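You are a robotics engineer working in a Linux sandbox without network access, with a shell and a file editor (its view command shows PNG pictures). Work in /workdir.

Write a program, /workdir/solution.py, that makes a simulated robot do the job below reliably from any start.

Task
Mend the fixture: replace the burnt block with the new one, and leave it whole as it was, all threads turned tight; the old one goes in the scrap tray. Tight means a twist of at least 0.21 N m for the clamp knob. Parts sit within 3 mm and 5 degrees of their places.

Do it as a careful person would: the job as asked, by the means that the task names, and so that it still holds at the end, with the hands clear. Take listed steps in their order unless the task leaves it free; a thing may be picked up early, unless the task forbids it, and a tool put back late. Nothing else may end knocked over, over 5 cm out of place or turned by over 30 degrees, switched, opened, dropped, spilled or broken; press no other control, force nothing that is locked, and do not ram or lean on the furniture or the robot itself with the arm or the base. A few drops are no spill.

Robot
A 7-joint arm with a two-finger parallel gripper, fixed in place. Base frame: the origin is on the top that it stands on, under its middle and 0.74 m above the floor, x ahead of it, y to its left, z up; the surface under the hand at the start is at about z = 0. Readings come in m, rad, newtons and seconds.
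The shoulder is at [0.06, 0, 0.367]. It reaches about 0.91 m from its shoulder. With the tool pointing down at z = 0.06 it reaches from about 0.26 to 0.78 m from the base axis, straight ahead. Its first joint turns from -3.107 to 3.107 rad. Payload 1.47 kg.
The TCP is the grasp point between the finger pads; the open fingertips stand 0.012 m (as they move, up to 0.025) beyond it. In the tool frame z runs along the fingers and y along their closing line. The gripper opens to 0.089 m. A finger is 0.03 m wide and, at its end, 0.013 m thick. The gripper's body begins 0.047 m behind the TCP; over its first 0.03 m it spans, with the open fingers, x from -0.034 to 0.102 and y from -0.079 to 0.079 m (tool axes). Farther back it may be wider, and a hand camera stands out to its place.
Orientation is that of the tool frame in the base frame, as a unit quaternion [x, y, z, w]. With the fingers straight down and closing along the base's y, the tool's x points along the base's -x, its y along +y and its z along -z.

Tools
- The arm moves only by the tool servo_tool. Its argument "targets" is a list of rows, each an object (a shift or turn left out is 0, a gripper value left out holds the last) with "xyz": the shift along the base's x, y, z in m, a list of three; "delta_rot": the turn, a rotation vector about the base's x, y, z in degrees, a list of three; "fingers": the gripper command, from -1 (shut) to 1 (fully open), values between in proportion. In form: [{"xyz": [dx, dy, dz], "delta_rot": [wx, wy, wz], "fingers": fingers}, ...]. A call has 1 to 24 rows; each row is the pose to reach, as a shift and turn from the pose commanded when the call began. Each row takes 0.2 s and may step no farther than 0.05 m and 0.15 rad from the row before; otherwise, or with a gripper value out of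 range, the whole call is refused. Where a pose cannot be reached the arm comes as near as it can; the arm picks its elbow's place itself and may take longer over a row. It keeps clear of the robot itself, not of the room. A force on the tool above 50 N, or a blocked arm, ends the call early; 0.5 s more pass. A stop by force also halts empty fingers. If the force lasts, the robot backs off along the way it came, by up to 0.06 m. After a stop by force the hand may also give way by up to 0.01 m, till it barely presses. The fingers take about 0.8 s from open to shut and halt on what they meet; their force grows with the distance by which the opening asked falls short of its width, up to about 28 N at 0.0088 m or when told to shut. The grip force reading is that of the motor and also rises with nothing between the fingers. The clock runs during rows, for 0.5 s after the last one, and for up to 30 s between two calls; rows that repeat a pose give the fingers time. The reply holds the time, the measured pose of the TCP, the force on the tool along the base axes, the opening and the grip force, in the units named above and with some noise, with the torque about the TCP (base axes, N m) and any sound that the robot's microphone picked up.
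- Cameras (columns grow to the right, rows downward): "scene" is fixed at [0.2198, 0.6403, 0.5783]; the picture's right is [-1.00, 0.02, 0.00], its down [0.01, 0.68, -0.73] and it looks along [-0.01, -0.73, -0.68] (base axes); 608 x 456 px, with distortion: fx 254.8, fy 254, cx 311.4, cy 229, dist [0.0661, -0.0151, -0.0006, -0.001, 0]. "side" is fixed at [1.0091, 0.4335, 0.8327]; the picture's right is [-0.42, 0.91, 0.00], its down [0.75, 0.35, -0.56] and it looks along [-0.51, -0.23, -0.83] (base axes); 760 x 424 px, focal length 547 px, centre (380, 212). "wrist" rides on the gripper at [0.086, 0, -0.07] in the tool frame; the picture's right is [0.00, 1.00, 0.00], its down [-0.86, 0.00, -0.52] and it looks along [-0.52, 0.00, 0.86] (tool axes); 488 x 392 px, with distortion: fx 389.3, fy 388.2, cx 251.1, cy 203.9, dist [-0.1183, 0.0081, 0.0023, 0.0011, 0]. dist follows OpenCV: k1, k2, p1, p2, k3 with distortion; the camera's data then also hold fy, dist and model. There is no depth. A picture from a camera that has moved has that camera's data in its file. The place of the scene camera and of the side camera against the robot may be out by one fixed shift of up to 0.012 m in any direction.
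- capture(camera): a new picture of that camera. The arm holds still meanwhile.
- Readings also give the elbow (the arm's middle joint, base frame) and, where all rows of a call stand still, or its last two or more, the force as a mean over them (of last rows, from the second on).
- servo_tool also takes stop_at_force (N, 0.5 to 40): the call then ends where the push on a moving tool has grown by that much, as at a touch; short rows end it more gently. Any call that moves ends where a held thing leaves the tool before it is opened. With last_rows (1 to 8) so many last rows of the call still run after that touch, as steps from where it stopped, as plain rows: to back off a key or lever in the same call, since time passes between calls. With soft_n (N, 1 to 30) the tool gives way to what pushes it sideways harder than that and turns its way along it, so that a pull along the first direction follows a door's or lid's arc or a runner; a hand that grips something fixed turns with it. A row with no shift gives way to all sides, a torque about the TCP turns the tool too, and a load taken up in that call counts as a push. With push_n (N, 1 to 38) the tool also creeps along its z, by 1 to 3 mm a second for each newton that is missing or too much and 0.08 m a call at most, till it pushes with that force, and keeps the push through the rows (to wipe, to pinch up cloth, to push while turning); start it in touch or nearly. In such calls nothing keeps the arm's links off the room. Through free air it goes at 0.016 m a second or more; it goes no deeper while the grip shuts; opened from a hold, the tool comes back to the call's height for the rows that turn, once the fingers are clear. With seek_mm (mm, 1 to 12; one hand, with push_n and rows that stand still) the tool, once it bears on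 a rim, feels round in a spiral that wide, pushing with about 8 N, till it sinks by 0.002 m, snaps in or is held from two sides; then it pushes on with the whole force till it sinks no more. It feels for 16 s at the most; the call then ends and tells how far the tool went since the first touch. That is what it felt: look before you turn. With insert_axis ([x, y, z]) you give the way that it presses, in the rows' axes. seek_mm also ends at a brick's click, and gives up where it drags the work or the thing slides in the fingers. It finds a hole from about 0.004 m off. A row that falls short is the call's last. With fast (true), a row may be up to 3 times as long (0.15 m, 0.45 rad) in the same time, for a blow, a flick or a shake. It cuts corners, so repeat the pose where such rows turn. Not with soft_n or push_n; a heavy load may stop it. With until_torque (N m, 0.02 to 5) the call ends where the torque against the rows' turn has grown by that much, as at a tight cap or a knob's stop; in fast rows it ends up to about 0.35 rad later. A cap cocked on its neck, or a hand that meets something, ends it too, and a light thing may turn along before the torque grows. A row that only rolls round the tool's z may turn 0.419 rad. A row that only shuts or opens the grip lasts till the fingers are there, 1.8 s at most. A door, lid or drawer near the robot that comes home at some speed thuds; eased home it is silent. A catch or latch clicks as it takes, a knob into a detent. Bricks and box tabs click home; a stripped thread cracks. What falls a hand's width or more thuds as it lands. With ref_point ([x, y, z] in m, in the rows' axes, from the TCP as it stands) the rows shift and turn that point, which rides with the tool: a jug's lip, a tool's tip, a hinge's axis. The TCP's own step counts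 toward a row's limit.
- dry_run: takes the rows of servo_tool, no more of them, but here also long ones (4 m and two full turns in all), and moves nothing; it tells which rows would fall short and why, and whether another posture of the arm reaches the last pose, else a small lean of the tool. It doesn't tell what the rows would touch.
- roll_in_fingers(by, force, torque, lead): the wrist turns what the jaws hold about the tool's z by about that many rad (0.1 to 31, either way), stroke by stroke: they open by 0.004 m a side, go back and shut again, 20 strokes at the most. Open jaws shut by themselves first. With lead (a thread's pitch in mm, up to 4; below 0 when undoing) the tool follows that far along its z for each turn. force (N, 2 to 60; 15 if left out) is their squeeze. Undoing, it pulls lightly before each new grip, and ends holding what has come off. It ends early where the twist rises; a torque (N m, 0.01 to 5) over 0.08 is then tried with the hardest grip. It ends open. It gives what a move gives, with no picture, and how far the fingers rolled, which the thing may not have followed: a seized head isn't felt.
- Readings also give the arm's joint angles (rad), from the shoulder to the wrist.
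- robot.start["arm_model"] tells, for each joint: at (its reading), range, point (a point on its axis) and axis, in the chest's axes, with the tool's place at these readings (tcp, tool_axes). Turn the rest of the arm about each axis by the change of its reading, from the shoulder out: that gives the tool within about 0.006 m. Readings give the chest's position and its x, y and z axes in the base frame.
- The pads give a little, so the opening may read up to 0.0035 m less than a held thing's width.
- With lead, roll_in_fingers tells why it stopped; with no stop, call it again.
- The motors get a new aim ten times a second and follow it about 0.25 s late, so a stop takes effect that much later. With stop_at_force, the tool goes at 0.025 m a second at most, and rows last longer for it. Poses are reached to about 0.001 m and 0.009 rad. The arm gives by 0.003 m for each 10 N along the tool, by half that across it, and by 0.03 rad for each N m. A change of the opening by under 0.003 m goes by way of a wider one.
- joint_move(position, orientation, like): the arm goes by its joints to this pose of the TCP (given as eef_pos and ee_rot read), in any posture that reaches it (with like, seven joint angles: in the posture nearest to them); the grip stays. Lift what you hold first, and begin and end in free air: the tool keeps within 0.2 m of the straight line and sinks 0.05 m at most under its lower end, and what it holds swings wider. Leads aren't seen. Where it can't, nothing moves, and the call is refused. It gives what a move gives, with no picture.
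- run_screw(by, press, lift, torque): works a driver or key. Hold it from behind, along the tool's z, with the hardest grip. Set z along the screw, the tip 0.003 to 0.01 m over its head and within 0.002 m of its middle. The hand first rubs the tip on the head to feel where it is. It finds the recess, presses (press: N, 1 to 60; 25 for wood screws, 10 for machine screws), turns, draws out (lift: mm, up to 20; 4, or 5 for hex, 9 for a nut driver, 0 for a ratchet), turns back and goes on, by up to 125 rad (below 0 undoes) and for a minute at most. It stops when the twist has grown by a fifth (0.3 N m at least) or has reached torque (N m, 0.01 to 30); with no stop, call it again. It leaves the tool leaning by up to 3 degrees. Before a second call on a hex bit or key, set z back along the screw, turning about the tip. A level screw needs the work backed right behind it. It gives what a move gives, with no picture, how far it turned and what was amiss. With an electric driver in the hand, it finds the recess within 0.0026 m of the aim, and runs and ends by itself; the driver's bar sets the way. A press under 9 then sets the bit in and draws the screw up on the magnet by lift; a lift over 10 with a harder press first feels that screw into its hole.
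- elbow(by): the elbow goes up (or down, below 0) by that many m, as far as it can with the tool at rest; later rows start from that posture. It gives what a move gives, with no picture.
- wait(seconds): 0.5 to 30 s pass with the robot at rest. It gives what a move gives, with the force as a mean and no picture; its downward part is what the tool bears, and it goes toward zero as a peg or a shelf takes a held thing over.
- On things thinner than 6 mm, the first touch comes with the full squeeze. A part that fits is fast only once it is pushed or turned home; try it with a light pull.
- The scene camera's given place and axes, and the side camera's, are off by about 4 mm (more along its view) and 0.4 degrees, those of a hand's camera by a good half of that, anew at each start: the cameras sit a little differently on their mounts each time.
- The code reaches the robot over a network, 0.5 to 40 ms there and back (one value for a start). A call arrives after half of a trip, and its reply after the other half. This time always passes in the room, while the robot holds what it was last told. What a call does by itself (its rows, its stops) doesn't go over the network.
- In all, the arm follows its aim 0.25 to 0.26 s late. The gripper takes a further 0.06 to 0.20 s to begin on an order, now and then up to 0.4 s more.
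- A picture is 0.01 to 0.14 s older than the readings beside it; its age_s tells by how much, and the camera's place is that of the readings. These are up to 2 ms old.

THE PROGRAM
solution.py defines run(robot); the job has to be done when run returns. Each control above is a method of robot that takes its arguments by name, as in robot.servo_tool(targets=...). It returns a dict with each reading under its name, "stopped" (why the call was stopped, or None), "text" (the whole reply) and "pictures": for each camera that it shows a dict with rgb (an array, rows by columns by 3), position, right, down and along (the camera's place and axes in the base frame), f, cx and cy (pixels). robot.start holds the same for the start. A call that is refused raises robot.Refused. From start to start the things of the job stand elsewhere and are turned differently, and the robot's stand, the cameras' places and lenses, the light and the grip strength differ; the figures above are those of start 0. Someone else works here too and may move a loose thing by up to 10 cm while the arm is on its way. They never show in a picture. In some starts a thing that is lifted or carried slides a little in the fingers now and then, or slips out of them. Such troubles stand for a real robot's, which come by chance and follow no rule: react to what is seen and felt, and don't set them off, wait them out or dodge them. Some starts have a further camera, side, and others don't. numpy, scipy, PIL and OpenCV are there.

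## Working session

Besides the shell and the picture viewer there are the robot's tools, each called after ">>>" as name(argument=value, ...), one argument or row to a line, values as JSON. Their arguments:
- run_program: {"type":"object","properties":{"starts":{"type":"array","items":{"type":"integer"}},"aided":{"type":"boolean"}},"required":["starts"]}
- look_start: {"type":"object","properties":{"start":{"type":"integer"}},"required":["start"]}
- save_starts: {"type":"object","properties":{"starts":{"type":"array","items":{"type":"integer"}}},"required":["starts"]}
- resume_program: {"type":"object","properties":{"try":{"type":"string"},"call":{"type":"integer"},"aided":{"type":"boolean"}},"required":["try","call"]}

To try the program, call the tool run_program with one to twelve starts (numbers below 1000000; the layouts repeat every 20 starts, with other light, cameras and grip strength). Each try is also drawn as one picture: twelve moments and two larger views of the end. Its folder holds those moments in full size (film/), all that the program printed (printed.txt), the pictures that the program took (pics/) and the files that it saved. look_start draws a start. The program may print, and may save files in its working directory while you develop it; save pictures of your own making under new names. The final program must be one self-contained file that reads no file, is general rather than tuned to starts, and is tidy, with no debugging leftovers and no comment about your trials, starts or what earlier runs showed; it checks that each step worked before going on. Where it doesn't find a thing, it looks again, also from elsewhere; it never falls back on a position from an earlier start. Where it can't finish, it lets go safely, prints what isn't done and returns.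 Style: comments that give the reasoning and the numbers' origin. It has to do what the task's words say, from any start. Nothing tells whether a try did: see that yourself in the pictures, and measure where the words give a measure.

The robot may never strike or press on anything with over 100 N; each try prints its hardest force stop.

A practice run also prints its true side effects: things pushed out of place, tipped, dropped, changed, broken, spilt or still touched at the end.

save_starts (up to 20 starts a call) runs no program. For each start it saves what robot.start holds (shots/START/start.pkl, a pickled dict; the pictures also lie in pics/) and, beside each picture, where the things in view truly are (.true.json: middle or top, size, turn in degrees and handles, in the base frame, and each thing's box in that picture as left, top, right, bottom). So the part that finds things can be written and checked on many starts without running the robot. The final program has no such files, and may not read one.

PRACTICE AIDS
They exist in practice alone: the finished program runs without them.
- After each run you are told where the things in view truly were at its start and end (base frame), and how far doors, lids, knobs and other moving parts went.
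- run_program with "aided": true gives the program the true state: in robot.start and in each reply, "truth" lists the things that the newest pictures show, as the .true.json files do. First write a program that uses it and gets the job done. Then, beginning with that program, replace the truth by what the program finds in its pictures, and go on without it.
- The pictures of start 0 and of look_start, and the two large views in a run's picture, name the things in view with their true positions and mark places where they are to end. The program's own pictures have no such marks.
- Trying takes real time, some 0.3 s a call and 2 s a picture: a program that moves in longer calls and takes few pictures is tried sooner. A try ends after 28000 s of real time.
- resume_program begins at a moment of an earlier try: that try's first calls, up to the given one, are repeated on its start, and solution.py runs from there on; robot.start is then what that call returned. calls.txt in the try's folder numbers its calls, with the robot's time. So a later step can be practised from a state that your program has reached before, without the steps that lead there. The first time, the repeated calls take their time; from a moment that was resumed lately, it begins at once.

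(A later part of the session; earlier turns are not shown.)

```bash
cd /workdir; cat dev/p1_vision.py
```

```text
"""Mend the test fixture: swap its burnt block for the new one.

The order is the leaflet's, first backwards and then forwards: knob off, guide
plate off, burnt block into the scrap tray, new block in, plate on, knob tight.

Things are found by colour, then measured by fitting their edges to pictures of
the hand camera, which is first calibrated on the bolted-down fixture. Whatever
is loose is looked at again just before it is gripped, measured again in the
fingers before it is fitted, and checked after it is let go.

Units are metres and radians. A pose is a 4 x 4 matrix; a thing's own frame
lies in the middle of its foot, with x along its length and z up.
"""
import contextlib
import itertools

import cv2
import numpy as np
from numpy.linalg import inv, norm
from scipy.spatial import ConvexHull, cKDTree
from scipy.spatial.transform import Rotation

MM = 1e-3
DEG = np.pi / 180
UP = np.array([0.0, 0.0, 1.0])


# ---------------------------------------------------------------- poses

def pose(xyz=(0, 0, 0), turn=(0, 0, 0)):
    """The pose of a shift and a rotation vector."""
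    T = np.eye(4)
    T[:3, :3] = cv2.Rodrigues(np.array(turn, float))[0]
    T[:3, 3] = xyz
    return T


def level(x, y, yaw, z=0.0):
    return pose((x, y, z), (0, 0, yaw))


def pointing_down(xyz, yaw):
    """A tool pose with the fingers down; the camera looks along the heading yaw."""
    return pose(xyz, (0, 0, yaw)) @ pose(turn=(0, np.pi, 0))


def apply(T, points):
    return np.asarray(points) @ T[:3, :3].T + T[:3, 3]


def raised(T, by):
    return pose((0, 0, by)) @ T


def nudged(T, step, about=(0, 0, 0)):
    """T shifted and turned along the base axes, about a point of its own frame."""
    centre = apply(T, about)
    return pose(centre + step[:3], step[3:6]) @ pose(-centre) @ T


def turn_between(A, B):
    return Rotation.from_matrix(B[:3, :3] @ A[:3, :3].T).as_rotvec()


def heading(T):
    return np.arctan2(T[1, 0], T[0, 0])


def tilt(T):
    return np.arccos(np.clip(T[2, 2], -1, 1))


def wrapped(angle, period=2 * np.pi):
    return (angle + period / 2) % period - period / 2


def unit(v):
    return v / np.maximum(norm(v, axis=-1, keepdims=True), 1e-12)


def grid(*axes):
    return np.array(list(itertools.product(*axes)), float)


# ---------------------------------------------------------------- shapes

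class Solid:
    """A convex body, given by its corners in millimetres."""

    def __init__(self, corners):
        self.corners = np.array(corners, float) * MM
        self.planes = np.unique(ConvexHull(self.corners).equations.round(7), axis=0)

    def distance(self, points):
        """A lower bound on the distance of points from it; negative inside."""
        return (points @ self.planes[:, :3].T + self.planes[:, 3]).max(-1)

    def blocks(self, points, eye, behind=False):
        """Which points it hides from the eye (with behind: or is the backdrop of)."""
        height = points @ self.planes[:, :3].T + self.planes[:, 3] + 0.1 * MM
        rate = unit(eye - points) @ self.planes[:, :3].T
        rate[np.abs(rate) < 1e-9] = 1e-9
        cut = -height / rate
        enter = np.where(rate < 0, cut, -np.inf).max(1)
        leave = np.where(rate > 0, cut, np.inf).min(1)
        return leave > (enter if behind else np.maximum(enter, 0))


def box(length, width, z0, z1, x=0, y=0):
    return Solid(grid((x - length / 2, x + length / 2), (y - width / 2, y + width / 2), (z0, z1)))


def circle(diameter, z, sides=24):
    angle = np.arange(sides) * 2 * np.pi / sides
    return np.c_[diameter / 2 * np.cos(angle), diameter / 2 * np.sin(angle), np.full(sides, z)]


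def turned(*rings):
    """A body of revolution from (diameter, height) pairs."""
    return Solid(np.vstack([circle(d, z) for d, z in rings]))


def rectangle(length, width, z, x=0):
    return np.array([(x + i * length / 2, j * width / 2, z) for i, j in ((-1, -1), (1, -1), (1, 1), (-1, 1))])


def along_loop(corners, spacing):
    """Evenly spaced points on a closed polygon, and its direction at each."""
    sides = np.roll(corners, -1, 0) - corners
    ends = np.cumsum(norm(sides, axis=1))
    at = np.arange(spacing / 2, ends[-1], spacing)
    k = np.searchsorted(ends, at)
    way = unit(sides)[k]
    return corners[k] + sides[k] - way * (ends[k] - at)[:, None], way


class Shape:
    """A thing as convex solids, plus the creases (closed loops, mm) that show on it.

    colours: for each solid, the colours that it may show; the first of all is the thing's own.
    handle: the box (mm) that the pads may bear on. tips: the fingertips' height (mm) over
    its foot in the proper grip. rests: the turns (degrees) in which it can come to lie.
    floors: the heights (mm) at which it is expected to. tint: weights of red, green and blue
    that set it off from all round it. walls: its true build, if it is hollow. marks: patches
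    (mm) on its top that look alike, and tell the top from the underside.
    """

    def __init__(self, colours, solids, creases=(), is_round=False, handle=None, tips=0, rests=(), floors=(0,),
                 tint=None, walls=None, marks=()):
        self.colours, self.solids, self.is_round = [names.split() for names in colours], solids, is_round
        self.tint, self.walls, self.marks = tint, walls or solids, np.array(marks) * MM
        self.upended = pose((0, 0, solids[0].corners[:, 2].max()), (np.pi, 0, 0))   # leaves its body in place
        self.creases = [np.array(loop) * MM for loop in creases]
        self.corners = np.vstack([s.corners for s in solids])
        self.middle = (self.corners.min(0) + self.corners.max(0)) / 2
        self.size = np.ptp(self.corners, axis=0)
        self.tips, self.floors = tips * MM, floors
        self.rests = [np.eye(4)] + [pose(turn=np.array(turn) * DEG) for turn in rests]
        # Corners alone would let the stud pass through the middle of the long plate.
        spread = grid(np.linspace(-1, 1, 15), (-1, 0, 1), (0,)) * np.ptp(solids[0].corners, axis=0) / 2
        self.points = self.corners if is_round else np.vstack([self.corners, spread])
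        if handle:
            self.handle = grid(*np.linspace(handle.corners.min(0), handle.corners.max(0), 5).T)

    def lowest(self, T):
        return apply(T, self.corners)[:, 2].min()

    def off_floor(self, T):
        """How far it is over the nearest of its floors."""
        return min(self.lowest(T) - np.array(self.floors) * MM, key=abs)

    def resting(self, T, xy):
        """The pose T, shifted so that it lies on the bench with its middle at xy."""
        return pose((*(xy - apply(T, self.middle)[:2]), -self.lowest(T))) @ T

    def edges(self, view, T):
        """Points of the edges that the view should show, the edges' directions, and which are on the outline."""
        to_camera = inv(view.pose) @ T
        eye = inv(to_camera)[:3, 3]
        spacing = 3 * norm(eye - self.middle) / view.focal[0]       # about every third pixel
        points, ways = [], []
        for solid in self.solids:
            q = apply(to_camera, solid.corners)
            rim = cv2.convexHull((q[:, :2] / np.maximum(q[:, 2:], 1e-3)).astype('f'), returnPoints=False)
            p, w = along_loop(solid.corners[rim.ravel()], spacing)
            keep = np.ones(len(p), bool)
            for other in self.solids:
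                if other is not solid:      # a part's outline hardly shows against the part itself
                    keep &= ~other.blocks(p, eye, behind=bool(self.colours))
            points.append(p[keep])
            ways.append(w[keep])
        outline = cKDTree(view.pixels(apply(T, np.vstack(points))))
        for loop in self.creases:
            p, w = along_loop(loop, spacing)
            keep = outline.query(view.pixels(apply(T, p)))[0] > 4   # closer edges blur into one
            for solid in self.solids:
                if solid.distance(loop).max() > -0.5 * MM:          # a recess is not hidden by its host
                    keep &= ~solid.blocks(p, eye)
            points.append(p[keep])
            ways.append(w[keep])
        points, ways = np.vstack(points), np.vstack(ways)
        keep = view.shows(apply(T, points))
        return points[keep], ways[keep], (np.arange(len(points)) < outline.n)[keep]


# The parts' sizes (mm) were measured in pictures of the hand camera.
POCKET_X = 52           # both pockets, from the stud
POCKET_FLOOR = 16       # the top of the base
RIM_TOP = 21
PLATE_SEAT = 30         # the plate lies on the blocks' shoulders and the stud's collar
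KNOB_SEAT = 42
STUD_TOP = 54
THREAD_START = 49.5     # height of the knob's foot when it rests on the first turn
PITCH = 1.25            # an M8 stud
BRIDGE = 56             # between the plate's two recesses, which are 34 mm wide and 5 mm deep
TRAY_FLOOR = 4

BASE = box(188, 88, 0, POCKET_FLOOR)
STUD = turned((8, 0), (8, STUD_TOP))
FRAME = [BASE, STUD, turned((16, 0), (16, PLATE_SEAT))] + [box(54, 40, 0, RIM_TOP, x) for x in (-POCKET_X, POCKET_X)]
PATCH = grid(*[np.linspace(-1, 1, 9)] * 2, (0,))
PINS = [centre + 1.8 * PATCH for centre in grid(np.linspace(-12.5, 12.5, 6), (-6, 6), (20.3,))]
# On a block the fingertips must stay above its pocket's rim, 5 mm over its foot.
BLOCK_BUILD = dict(
    solids=[box(44, 30, 0, 14),
            Solid(np.vstack([rectangle(32, 20, 14), rectangle(32, 20, 18.5), rectangle(29, 17, 20)]))],
    creases=[rectangle(44, 30, z) for z in (0, 14)] + [rectangle(14, 30, x, 7)[:, ::-1] for x in (-22, 22)],
    handle=box(44, 30, 0, 14), tips=6.8, rests=[(90, 0, 0), (0, 90, 0), (180, 0, 0)], tint=(0.4, 0.8, -1.2), marks=PINS)
BLOCK = Shape(['orange', 'orange'], floors=(0, POCKET_FLOOR), **BLOCK_BUILD)
BURNT = Shape(['orange black', 'black'], floors=(0, TRAY_FLOOR, POCKET_FLOOR), **BLOCK_BUILD)
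RECESS_SIDES = [((x, 18, 12) + 4 * PATCH) * (1, side, 1) for x in (-66, -52, -38, 38, 52, 66) for side in (-1, 1)]
PLATE = Shape(['white'], [box(174, 54, 0, 12)],
              [loop for z in (0, 12) for loop in (rectangle(174, 54, z), circle(9.8, z))]
              + [rectangle(33, 21, z, x) for x in (-POCKET_X, POCKET_X) for z in (0, 7)],
              handle=box(30, 54, 0, 12), tips=2, rests=[(0, 90, 0), (90, 0, 0)], floors=(0, PLATE_SEAT),
              marks=RECESS_SIDES)
KNOB = Shape(['black', 'black'], [turned((20, 0), (20, 17)), turned((32, 17), (32, 27.4), (18, 29.4), (2, 30))],
             is_round=True, handle=box(10, 10, 15, 28), tips=10, rests=[(90, 0, 0), (70, 0, 0), (180, 0, 0)])
TRAY = Shape(['red white orange black'],
             [Solid(np.vstack([rectangle(*size, z) for z in (0, 27.5) for size in ((128.5, 99), (119, 108.5))]))],
             tint=(1, -1, 0), walls=[box(130, 110, 0, TRAY_FLOOR)] + [box(5, 110, 0, 28, x=x) for x in (-62.5, 62.5)]
             + [box(130, 5, 0, 28, y=y) for y in (-52.5, 52.5)])
TRAY_FACE = grid(np.linspace(-58, 58, 9), np.linspace(-48, 48, 9), (TRAY_FLOOR,)) * MM
FIXTURE = Shape([], [BASE, box(174, 54, PLATE_SEAT, KNOB_SEAT)],
                [rectangle(174, 54, KNOB_SEAT)]
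                + [rectangle(33, 21, PLATE_SEAT + 7, x) for x in (-POCKET_X, POCKET_X)])
# The leaflet is a board that leans back by 30 degrees over its foot; its front faces -y.
LEAFLET = Shape([], [Solid([(x, y, z) for x in (-210, 210) for y, z in ((-97, 0), (-93, 0), (54, 265), (58, 263))]),
                     box(420, 193, 0, 3)])


def fingertip(opening):
    """How far the fingertips stand beyond the TCP (felt on the bench at six openings)."""
    return np.interp(opening, np.array([0, 18, 31, 53, 71, 89]) * MM,
                     np.array([24.3, 25.2, 24.9, 22.9, 18.6, 12.4]) * MM)


def finger_solids(opening):
    """Each finger's pad, with the 1.5 mm next to it that lie in its shadow, and its wider links (tool frame)."""
    tip, half = fingertip(opening) / MM, opening / 2 / MM
    return [solid for side in (-1, 1) for solid in (
        box(32, 15.5, tip - 60, tip, y=side * (half + 6.25)),
        box(36, 30, tip - 65, tip - 28, y=side * (half + 19)))]


# ---------------------------------------------------------------- pictures

def camera_pose(picture):
    T = np.eye(4)
    T[:3, :3] = Rotation.from_matrix(np.array([picture[k] for k in ('right', 'down', 'along')]).T).as_matrix()
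    T[:3, 3] = picture['position']
    return T


def colour_masks(rgb):
    """Sort the pixels by colour, with the green bench mat as white balance and grey card."""
    smooth = cv2.GaussianBlur(rgb.astype('f'), (0, 0), 1.0) + 4
    ratios = np.log(smooth[..., 1:2] / smooth[..., ::2])            # log G/R and log G/B
    greenish = (ratios.mean(2) > 0.05) & (ratios[..., 0] > 0.03) & (np.abs(ratios[..., 1] - 0.07) < 0.13)
    mat_ratios, mat_light = np.array([0.14, 0.07]), 140.0           # the mat in neutral light
    if greenish.mean() > 0.02:
        mat_ratios = np.median(ratios[greenish], axis=0)
        mat_light = np.median(smooth[..., 1][greenish])
    a, b = np.moveaxis(ratios - mat_ratios, 2, 0)                   # the mat is at 0, grey at (-0.13, -0.07)
    light = smooth.max(2) / mat_light
    mat = (a + b > -0.9 * mat_ratios.mean()) & (a > -0.09) & (np.abs(b) < 0.12) & (light > 0.3)
    blue = (b < -0.17) & (a > 0.02) & (light > 0.3)
    red, green, blue_part = np.exp(-a - 0.14), 1.0, np.exp(-b - 0.07)
    hue = (red - green) / np.maximum(red - blue_part, 1e-3)         # yellow 0.1, orange 0.45, red 1
    vivid = red - np.minimum(blue_part, green) > 0.25 * red
    grey = ~mat & ~blue & ~vivid
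    relief = np.abs(light - cv2.blur(light, (9, 9)))
    return {'mat': mat, 'white': grey & (light > 0.72), 'black': grey & (light <= 0.72),
            'orange': vivid & (hue > 0.27) & (hue < 0.72),
            'red': vivid & (hue > 0.8) & (red > 1.3),
            'print': ~mat & (cv2.dilate(relief, np.ones((15, 15), np.uint8)) > 0.15)}


class View:
    """A picture with its camera. For the hand camera also the tool's pose and the fingers."""

    def __init__(self, picture, mount=None, correction=None, opening=0.0):
        self.rgb = np.asarray(picture['rgb'])[..., :3]
        self.height, self.width = self.rgb.shape[:2]
        self.focal = np.array([picture['f'], picture.get('fy', picture['f'])], float)
        self.centre = np.array([picture['cx'], picture['cy']], float)
        self.lens = np.array(picture.get('dist', np.zeros(5)), float)
        self.given = self.pose = camera_pose(picture)
        self.masks = colour_masks(self.rgb)
        self.screens = []                                           # (solid, pose) of all that hides edges
        self.open = np.ones((self.height, self.width), bool)        # where the hand is not in the way
        if mount is not None:
            self.pose = self.given @ correction
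            self.tool = self.given @ inv(mount)
            self.cover(finger_solids(opening), self.tool)

    def cover(self, solids, T):
        """Leave out what these solids, right in front of the lens, hide."""
        self.screens += [(solid, T) for solid in solids]
        self.open &= ~self.silhouette(solids, T, grow=5)
< truncated lines 321-390 >
...fter))
        best = np.arange(len(uv)), (peaks * np.exp(-0.5 * (steps / reach) ** 2)).argmax(1)
        vertex = 0.25 * (before - after) / np.minimum(before - 2 * here + after, -1e-6)
        return steps[best[1]] + np.clip(vertex[best], -0.25, 0.25), peaks[best]


# ---------------------------------------------------------------- fitting

EDGE_CONTRAST = 4.5     # grey levels a pixel; the mat's own grain is about a third of this


def edge_matches(shape, view, T, reach):
    """Model edge points, the picture's edges next to them, their normals, and how many were sought."""
    points, ways, outline = shape.edges(view, T)
    if not len(points):
        return points, np.zeros((0, 2)), np.zeros((0, 2)), 0
    uv = view.pixels(apply(T, points))
    normal = unit(view.pixels(apply(T, points + 0.1 * MM * ways)) - uv)[:, ::-1] * (1, -1)
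    offset, strength = view.find_edges(uv, normal, reach, shape.tint, outline)
    found = strength > EDGE_CONTRAST
    return points[found], (uv + offset[:, None] * normal)[found], normal[found], len(points)


def agreement(shape, views, T):
    """The share of the shape's edges that lie on an edge of the picture, in the worst view."""
    shares = []
    near = 1.2 if len(views) == 1 else 2.0      # px; views disagree by what the calibration leaves
    for view in views:
        points, uv, _, sought = edge_matches(shape, view, T, 3)
        shares.append(np.sum(norm(view.pixels(apply(T, points)) - uv, axis=1) < near) / max(sought, 20))
    return min(shares)


def fit_edges(shape, views, model, spread, reaches=(7, 5, 3, 2, 2)):
    """Robust Gauss-Newton on edge distances. model(x) sets the cameras and returns the
    thing's pose; spread is how far each entry of x may be expected to stray from 0."""
    spread = np.array(spread, float)
    x = np.zeros(len(spread))

    def misses(x):
        T = model(x * spread)
        return np.concatenate([((view.pixels(apply(T, p)) - uv) * n).sum(1)
                               for view, (p, uv, n, _) in zip(views, matches)])

    for reach in reaches:
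        T = model(x * spread)
        matches = [edge_matches(shape, view, T, reach) for view in views]
        if sum(len(m[0]) for m in matches) < 12:
            break
        miss = misses(x)
        slope = np.stack([(misses(x + 1e-3 * e) - miss) / 1e-3 for e in np.eye(len(x))], 1)
        step = np.zeros(len(x))
        for _ in range(6):
            # Neighbouring points err together, so each counts as good to 2 px only.
            weighted = slope.T / (1 + ((miss + slope @ step) / (0.3 * reach)) ** 2) / 2 ** 2
            step = -np.linalg.solve(weighted @ slope + np.eye(len(x)), weighted @ miss + x)
        x = x + step
    return model(x * spread)


# How far a fit may shift (x, y, z) and turn (about x, y, z) a thing.
LYING_FLAT = (20 * MM, 20 * MM, 0.05 * MM, 0.03 * DEG, 0.03 * DEG, 20 * DEG)
LEVEL = (20 * MM, 20 * MM, 20 * MM, 0.03 * DEG, 0.03 * DEG, 20 * DEG)
ANY_WAY = (20 * MM,) * 3 + (20 * DEG,) * 3


def fit_pose(shape, views, T, spread, **options):
    return fit_edges(shape, views, lambda x: nudged(T, x, shape.middle), spread, **options)


def levelled(shape, T):
    """T, tipped by the least angle that makes one of its axes plumb."""
    axes = np.vstack([T[:3, :3].T, -T[:3, :3].T])
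    up = axes[axes[:, 2].argmax()]
    return nudged(T, np.r_[0, 0, 0, unit(np.cross(up, UP)) * np.arccos(min(up[2], 1))], shape.middle)


def fit_at_rest(shape, views, T):
    """The plainest pose that explains the pictures: flat on a known floor, else level, else anyhow."""
    if shape is TRAY:
        return fit_pose(shape, views, T, LYING_FLAT, reaches=(12, 8, 5, 3, 2))
    free = fit_pose(shape, views, T, ANY_WAY)
    sunk = max(-shape.lowest(free) / MM, 0)         # nothing is under the bench, so such a fit counts for less
    needed = agreement(shape, views, free) - 0.08 - 0.05 * sunk
    for start in (T, free):
        flat = fit_pose(shape, views, levelled(shape, start), LEVEL)
        trials = [flat]
        if abs(shape.off_floor(flat)) < 4 * MM or shape.lowest(flat) < 0:
            sight = views[-1].pose[:3, 3] - flat[:3, 3]
            on_floor = pose(-shape.off_floor(flat) * sight / sight[2]) @ flat
            trials.insert(0, fit_pose(shape, views, on_floor, LYING_FLAT, reaches=(4, 3, 2)))
        for trial in trials:
            if agreement(shape, views, trial) >= needed:
                return trial
    return free


def wrong_face(shape, views, T):
    """Top and underside have the same outline; says whether the pictures show the other one than T has up.
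    In the mean picture of the marks, less any even slope, a top spans 13 grey levels or more, an underside 1."""
    upright = T[2, 2] > 0
    if not shape.marks.size or abs(T[2, 2]) < 0.7 or (shape is BURNT and upright):
        return False
    spans = []
    for view in views:
        marks = [patch for patch in apply(T, shape.marks * (1, 1, upright)) if view.shows(patch[[0, -1]]).all()]
        if len(marks) >= 3:
            grey = view.rgb.astype('f').mean(2)
            mean = cv2.remap(grey, view.pixels(marks).astype('f'), None, cv2.INTER_LINEAR).mean(0)
            slope = PATCH + UP
            spans.append(np.ptp(mean - slope @ np.linalg.lstsq(slope, mean, rcond=None)[0]))
    return bool(spans) and (max(spans) > 6) != upright


def colour_share(shape, view, T):
    """The share of the thing's pixels that have its colours, in its worst solid."""
    left = view.open
    eye = apply(inv(T), view.pose[:3, 3])
    distance = [abs(solid.corners[:, 2].mean() - eye[2]) for solid in shape.solids]     # they are stacked along z
    whole = np.count_nonzero(view.silhouette(shape.solids, T) & left)
    shares = []
    for k in np.argsort(distance):
        drawn = view.silhouette([shape.solids[k]], T) & left
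        left = left & ~drawn
        if np.count_nonzero(drawn) > max(0.25 * whole, 30):
            shares.append(np.any([view.masks[colour][drawn] for colour in shape.colours[k]], axis=0).mean())
    return min(shares, default=0.0)


def likeness(shape, views, T):
    """0 to 1: how well both edges and colours bear out the pose."""
    return agreement(shape, views, T) * min(1.0, min(colour_share(shape, view, T) for view in views) / 0.6)


SURE, LIKELY, FAINT = 0.85, 0.55, 0.35      # likeness of a clean match, a usable one, and one worth a second look


def climb(score, T, steps, about):
    """Pattern search for the pose of highest score; steps are rows of shift and turn."""
    best = score(T)
    for scale in (1, 0.5, 0.25):
        for _ in range(12):
            start = best
            for step, sign in itertools.product(steps, (scale, -scale)):
                trial = nudged(T, sign * step, about)
                value = score(trial)
                if value > best:
                    best, T = value, trial
            if best == start:
                break
    return best, T


def blobs(view, shape, ignore=False):
    """Patches of the shape's colour and about its size: (filled mask, its middle in space)."""
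    mask = view.masks[shape.colours[0][0]] & view.open & ~np.asarray(ignore)
    mask = cv2.morphologyEx(mask.astype(np.uint8), cv2.MORPH_OPEN, np.ones((2, 2), np.uint8))
    # The scorch mark cuts the burnt block's orange into pieces, up to 25 mm apart.
    gap = int(np.clip(25 * MM * view.focal[0] / view.pose[2, 3], 3, 61)) if shape is BURNT else 3
    joined = cv2.morphologyEx(mask, cv2.MORPH_CLOSE, np.ones((gap | 1,) * 2, np.uint8))
    for contour in cv2.findContours(joined, cv2.RETR_EXTERNAL, cv2.CHAIN_APPROX_SIMPLE)[0]:
        hull = cv2.convexHull(contour)
        moments = cv2.moments(hull)
        if moments['m00'] < 20:
            continue
        point = view.point_at(np.array([moments['m10'], moments['m01']]) / moments['m00'], shape.middle[2])
        if point is None or norm(point[:2]) > 1.0:      # well out of the arm's reach
            continue
        depth = apply(inv(view.pose), point)[2]
        if 0.25 < moments['m00'] * (depth / view.focal[0]) ** 2 / (shape.size[0] * shape.size[1]) < 4:
            yield cv2.fillConvexPoly(np.zeros_like(mask), hull, 1).view(bool), point


def fit_blob(shape, view, blob, point, rest=np.eye(4), any_height=False):
    """The pose, lying as in rest, whose silhouette best covers the blob; and their overlap (0 to 1)."""
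    area = np.count_nonzero(blob & view.open)

    def overlap(T):
        drawn = view.silhouette(shape.solids, T) & view.open
        both = np.count_nonzero(drawn & blob)
        return both / max(np.count_nonzero(drawn) + area - both, 1)

    T = max((shape.resting(level(0, 0, yaw) @ rest, point[:2]) for yaw in np.arange(24) * 15 * DEG), key=overlap)
    stride = shape.size[0] / 15
    steps = [(stride, 0, 0, 0, 0, 0), (0, stride, 0, 0, 0, 0), (0, 0, 0, 0, 0, 8 * DEG)]
    if any_height:
        steps.append((*(10 * MM * unit(view.pose[:3, 3] - point)), 0, 0, 0))
    return climb(overlap, T, np.array(steps), shape.middle)


def propped_plates(view, point):
    """The likeliest rough poses of the plate near a point. On or against the fixture, its white runs into that of
    the label and the rims; so its face, with the two windows, is sought in every plane that it may lie in."""
    cell = 3 * MM

    def plane(length, width):
        return np.insert(np.mgrid[-length:length + 1, -width:width + 1].T * cell, 2, PLATE.size[2], axis=2)

    def whiteness(points):
        seen, white = view.sample('white', points)
        return np.where(seen, white, 0.5).astype('f')

    def best(matches, count):
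        return [T for _, T in sorted(matches, key=lambda match: -match[0])[:count]]

    face, field = plane(31, 11), plane(55, 35)          # the plate with a rim of 6 mm; and 7 cm all round that
    x, y, _ = np.moveaxis(np.abs(face) / MM, 2, 0)
    weights = np.where((x < 87) & (y < 27) & ~((np.abs(x - POCKET_X) < 16) & (y < 10)), 1, -1.5).astype('f')
    matches = []
    for z, yaw, roll, pitch in grid((0, 15, 30), range(0, 180, 6), (-22, 0, 22), (-25, -12, 0, 12, 25)):
        T = pose(view.point_at(view.pixels(point), z * MM), yaw * DEG * UP) @ pose(turn=(roll * DEG, pitch * DEG, 0))
        _, score, _, at = cv2.minMaxLoc(cv2.matchTemplate(whiteness(apply(T, field)), weights, cv2.TM_CCORR))
        matches.append((score, T @ pose(field[at[::-1]] - face[0, 0])))
    nearer = np.r_[8 * MM * unit(view.pose[:3, 3] - point), 0, 0, 0]
    steps = np.vstack([np.diag([cell, cell, cell, 8 * DEG, 8 * DEG, 2 * DEG]), nearer])
    return best([climb(lambda T: (whiteness(apply(T, face)) * weights).sum(), T, steps, PLATE.middle)
                 for T in best(matches, 8)], 3)


def sightings(shape, views, ignore):
    """Rough poses of all that could be the shape lying on the bench, the likeliest first."""
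    found = []
    ring = along_loop(rectangle(*(shape.size[:2] + 80 * MM), 0), 10 * MM)[0]
    for view in views:
        for blob, point in blobs(view, shape, ignore(view)):
            overlap, T = fit_blob(shape, view, blob, point)
            seen, mat = view.sample('mat', apply(T, ring))      # the leaflet's drawings have no mat round them
            if overlap > 0.4:
                found.append((overlap + mat.sum() / max(seen.sum(), 1) / 2 + seen.mean() / 4, T))
    return [T for _, T in sorted(found, key=lambda entry: -entry[0])]


# ---------------------------------------------------------------- the bench from above

BENCH_CORNER, BENCH_SIZE = np.array([-0.45, -0.95]), np.array([1.55, 1.9])    # the arm's reach, and a margin


def bench_cells(cell):
    return np.moveaxis(np.indices((BENCH_SIZE / cell).astype(int)), 0, -1) * cell + BENCH_CORNER


def bench_map(views, colour, z, cell):
    """For each cell of the bench, whether some view shows the colour at the height z there."""
    points = np.insert(bench_cells(cell), 2, z, axis=2)
    return np.any([view.sample(colour, points)[1] for view in views], axis=0)


def bench_outline(views):
    """The mat's hull, as a tall solid: walls stand only beyond it."""
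    cell = 10 * MM
    mat = cv2.erode(bench_map(views, 'mat', 0, cell).astype(np.uint8), np.ones((5, 5), np.uint8))     # drops specks
    points = np.vstack([bench_cells(cell)[mat > 0] / MM, circle(400, 0)[:, :2]])    # the robot stands on it, too
    return Solid(np.vstack([np.insert(points, 2, z, axis=1) for z in (-3000, 3000)]))


def match_pattern(views, pattern, cell, yaws, bias=lambda cells, yaw: 0):
    """The best score of a pattern of (colour, weight, points in mm), and the level pose that has it."""
    pad = int(np.ceil(max(norm(points[:, :2], axis=1).max() for *_, points in pattern) * MM / cell))
    layers = [(np.pad(bench_map(views, colour, z * MM, cell), pad) * np.float32(weight / len(points)),
               points[points[:, 2] == z] * MM)
              for colour, weight, points in pattern for z in np.unique(points[:, 2])]
    cells = bench_cells(cell)
    rows, columns = cells.shape[:2]
    best = -np.inf, None
    for yaw in yaws:
        total = np.zeros((rows, columns), 'f')
        for image, points in layers:
            for i, j in (apply(level(0, 0, yaw), points)[:, :2] / cell).round().astype(int) + pad:
                total += image[i:i + rows, j:j + columns]
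        total = cv2.blur(total, (3, 3)) + bias(cells, yaw)      # the blur picks the middle of a plateau
        if total.max() > best[0]:
            best = total.max(), level(*cells.reshape(-1, 2)[total.argmax()], yaw)
    return best


def find_fixture(view):
    """A white frame with a dark knob and two windows, as an island on the mat; the score is 1 at most."""
    frame = np.vstack([grid((-78, -62, -46, -30, 30, 46, 62, 78), (-21, 21), (KNOB_SEAT,)),
                       grid((-82, 82), (-10, 10), (KNOB_SEAT,))])
    dark = np.vstack([grid((-POCKET_X - 6, -POCKET_X + 6, POCKET_X - 6, POCKET_X + 6), (0,), (PLATE_SEAT + 6,)),
                      grid((-7, 7), (-7, 7), (68,))])
    island = grid(np.linspace(-85, 85, 7), (-36, 0, 36), (POCKET_FLOOR,))
    shore = along_loop(rectangle(260, 140, 0), 30)[0]
    pattern = [('white', 0.5, frame), ('white', -0.3, dark), ('mat', -0.7, island), ('red', -0.7, island),
               ('mat', 0.5, shore)]
    return match_pattern([view], pattern, 4 * MM, np.arange(0, 180, 5) * DEG)


def find_leaflet(views, fixture):
    """The leaflet: printed paper, no mat within its outline, and mat all round its foot."""
    board = np.array([(x, -95 + 0.575 * z, z) for x, z in grid(np.linspace(-198, 198, 11), (12, 70, 130, 190, 250))])
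    foot = grid(np.linspace(-198, 198, 11), (-85, 0, 85), (0,))
    pattern = [('mat', -2.0, np.vstack([board, foot])), ('mat', 1.0, along_loop(rectangle(446, 219, 0), 20)[0]),
               ('print', 0.6, board)]

    def facing_away(cells, yaw):        # it is there to be read at work
        return -0.3 * (unit(fixture[:2, 3] - cells) @ (np.sin(yaw), -np.cos(yaw)) < 0.2)

    return match_pattern(views, pattern, 8 * MM, np.arange(0, 360, 3) * DEG, facing_away)
```

View /workdir/runs/051_start1049/pics/000_scene.png

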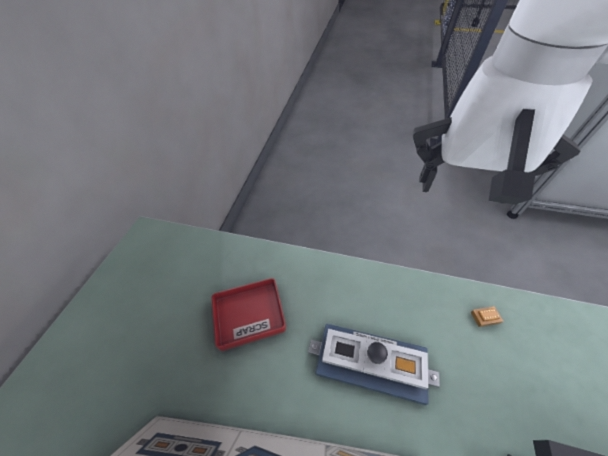

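View /workdir/runs/051_start1049/film.png

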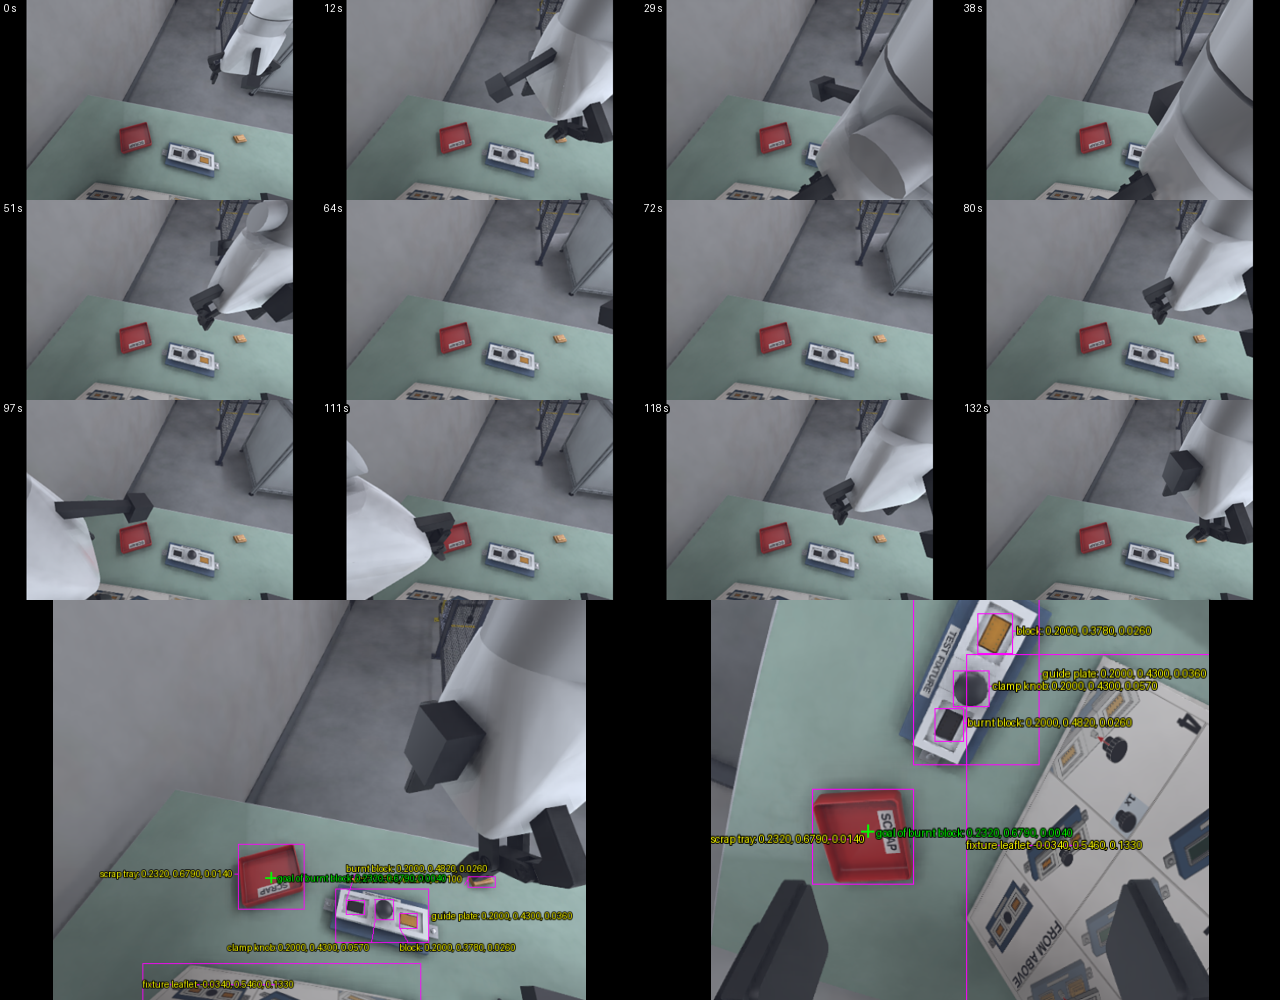

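```bash
cd /workdir; sed -n 318,395p dev/p1_vision.py; cat dev/tl.py
```

```text
        """Leave out what these solids, right in front of the lens, hide."""
        self.screens += [(solid, T) for solid in solids]
        self.open &= ~self.silhouette(solids, T, grow=5)

    def lens_pixels(self, q):
        """Pixels of points in the camera's frame (OpenCV's lens model)."""
        x, y = np.moveaxis(q[..., :2] / np.maximum(q[..., 2:], 1e-3), -1, 0)
        k1, k2, p1, p2, k3 = self.lens
        # The polynomial folds back far outside the picture, so it is held at the corners' radius.
        r2 = np.minimum(x * x + y * y, 1.3 * np.sum((self.centre / self.focal) ** 2))
        gain = 1 + r2 * (k1 + r2 * (k2 + r2 * k3))
        bent = np.stack([x * gain + 2 * p1 * x * y + p2 * (r2 + 2 * x * x),
                         y * gain + 2 * p2 * x * y + p1 * (r2 + 2 * y * y)], -1)
        return np.clip(bent * self.focal + self.centre, -4000, 4000)

    def pixels(self, points):
        return self.lens_pixels(apply(inv(self.pose), points))

    def point_at(self, pixel, z):
        """Where a pixel's ray meets the height z; None if it doesn't."""
        matrix = np.array([[self.focal[0], 0, self.centre[0]], [0, self.focal[1], self.centre[1]], [0, 0, 1]])
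        flat = cv2.undistortPoints(np.array([[pixel]], float), matrix, self.lens).ravel()
        ray = self.pose[:3, :3] @ np.r_[flat, 1]
        return self.pose[:3, 3] + ray * (z - self.pose[2, 3]) / ray[2] if ray[2] < -0.1 else None

    def inside(self, uv, border):
        return (uv >= border).all(-1) & (uv <= (self.width - 1 - border, self.height - 1 - border)).all(-1)

    def shows(self, points):
        """Which points are in the picture and not behind anything known."""
        seen = self.inside(self.pixels(points), 5)
        for solid, T in self.screens:
            back = inv(T)
            seen &= ~solid.blocks(apply(back, points), apply(back, self.pose[:3, 3]))
        return seen

    def sample(self, colour, points):
        """For each point: whether it is in view, and whether it has that colour there."""
        uv = self.pixels(points)
        u, v = np.moveaxis(np.clip(uv.round().astype(int), 0, (self.width - 1, self.height - 1)), -1, 0)
        seen = self.inside(uv, 1) & self.open[v, u]
        return seen, seen & self.masks[colour][v, u]

    def share(self, colour, points):
        """Of the points in view, the share that has that colour."""
        seen, has = self.sample(colour, points)
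        return has.sum() / max(seen.sum(), 1)

    def silhouette(self, solids, T, grow=0):
        canvas = np.zeros((self.height, self.width), np.uint8)
        to_camera = inv(self.pose) @ T
        for solid in solids:
            uv = self.lens_pixels(apply(to_camera, solid.corners))
            cv2.fillConvexPoly(canvas, cv2.convexHull((uv * 8).astype(np.int32)), 1, shift=3)
        if grow:
            canvas = cv2.dilate(canvas, np.ones((2 * grow + 1,) * 2, np.uint8))
        return canvas.view(bool)

    def find_edges(self, uv, normal, reach, tint, outline):
        """The offset (px) and strength of the best colour step within reach, across each edge point.
        With a tint only that counts, and on an outline it must fall outward."""
        steps = np.arange(-reach - 1.5, reach + 1.51, 0.5)
        image, profile = self.rgb.astype('f'), 0
        for aside in (-1.5, 0, 1.5):            # averaged along the edge against the grain
            at = (uv + aside * normal[:, ::-1] * (1, -1))[:, None] + steps[:, None] * normal[:, None]
            profile = profile + cv2.remap(image, at.astype('f'), None, cv2.INTER_CUBIC,
                                          borderMode=cv2.BORDER_REPLICATE) / 3
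        fall = profile[:, :-2] - profile[:, 2:]
        slope = norm(fall, axis=2)
        if tint:
            slope[outline] = np.maximum(fall[outline] @ tint, 0)
        before, here, after, steps = slope[:, :-2], slope[:, 1:-1], slope[:, 2:], steps[2:-2]
        peaks = here * ((here > before) & (here >= after))
        best = np.arange(len(uv)), (peaks * np.exp(-0.5 * (steps / reach) ** 2)).argmax(1)
        vertex = 0.25 * (before - after) / np.minimum(before - 2 * here + after, -1e-6)
        return steps[best[1]] + np.clip(vertex[best], -0.25, 0.25), peaks[best]


from prog import *
import pickle,time,v as _v
from PIL import Image
def tool_of(r):
    T=np.eye(4); T[:3,:3]=Rotation.from_quat(r['ee_rot']).as_matrix(); T[:3,3]=r['eef_pos']; return T
s0=pickle.load(open('../shots/0/start.pkl','rb'))
mount=inv(tool_of(s0))@camera_pose(s0['pictures']['wrist'])
def W(run,n,w=.089,c=np.eye(4)): return View(_v.load(f'../runs/{run:03d}_start0/pics/{n:03d}_wrist.png'),mount,c,w)
def P(n,w,c): return View(pickle.load(open(f'../runs/005_start0/{n}.pkl','rb'))['pictures']['wrist'],mount,c,w)
def draw(view,items,scale=1.0,crop=None):
    im=cv2.resize(view.rgb,None,fx=scale,fy=scale,interpolation=cv2.INTER_CUBIC)
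    for shape,T in items:
        p,*_=shape.edges(view,T)
        for u in view.pixels(apply(T,p)): cv2.circle(im,tuple(int(a) for a in np.round((u+.5)*scale-.5)),int(scale>1.2),(255,0,0),-1)
    if crop:
        c=((view.pixels(apply(T,shape.middle))+.5)*scale).astype(int); im=np.array(Image.fromarray(im).crop((c[0]-crop,c[1]-crop,c[0]+crop,c[1]+crop)))
    return im
def sheet(ims,cols,out='/tmp/a.png'):
    h=max(i.shape[0] for i in ims);w=max(i.shape[1] for i in ims); A=np.zeros((h*((len(ims)+cols-1)//cols),w*cols,3),np.uint8)
    for k,i in enumerate(ims): A[k//cols*h:k//cols*h+i.shape[0],k%cols*w:k%cols*w+i.shape[1]]=i
    Image.fromarray(A).save(out)
def fmt(T): return f'{np.round(T[:3,3]*1000,1)} yaw {heading(T)/DEG:.1f} tilt {tilt(T)/DEG:.1f}'
def calib(V,F):
    def model(x):
        for v in V: v.pose=v.given@pose(x[6:9],x[9:])
        return nudged(F,x)
    T=fit_edges(FIXTURE,V,model,LYING_FLAT+(3*MM,)*3+(.5*DEG,)*3,reaches=(10,7,5,3,2,2))
    return T,inv(V[0].given)@V[0].pose
import re,json,glob,os
def corr_of(run):
    m=re.search(r'corr \[(.*?)\] \[(.*?)\]',open(f'../runs/{run}/log.txt' if os.path.exists(f'../runs/{run}/log.txt') else f'../runs/{run}/printed.txt').read()); f=lambda s:np.array([float(a) for a in s.split()])
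    return pose(f(m[1])*MM,f(m[2])*DEG)
def R(run,n,w=.06): return View(_v.load(f'../runs/{run}/pics/{n:03d}_wrist.png'),mount,corr_of(run),w)
def drawm(view,shape,T,scale=3,crop=220):
    im=cv2.resize(view.rgb,None,fx=scale,fy=scale,interpolation=cv2.INTER_CUBIC)
    p,*_=shape.edges(view,T); q,uv,_,_=edge_matches(shape,view,T,3)
    good=q[norm(view.pixels(apply(T,q))-uv,axis=1)<1.2] if len(q) else q
    for pts,c in((p,(255,0,0)),(good,(0,255,255))):
        for u in view.pixels(apply(T,pts)): cv2.circle(im,tuple(int(a) for a in np.round((u+.5)*scale-.5)),1,c,-1)
    c=((view.pixels(apply(T,shape.middle))+.5)*scale).astype(int); return np.array(Image.fromarray(im).crop((c[0]-crop,c[1]-crop,c[0]+crop,c[1]+crop)))
def picfile(run,n):
    caps=[int(l.split()[0]) for l in open(f'../runs/{run}/calls.txt') if 'capture' in l]
    fs=[f for f in sorted(glob.glob(f'../runs/{run}/pics/*.png'),key=lambda f:int(os.path.basename(f).split('_')[0])) if not os.path.basename(f).startswith('000')]
    return fs[caps.index(n)]
def R(run,n,w=.06): return View(_v.load(picfile(run,n)),mount,corr_of(run),w)
```

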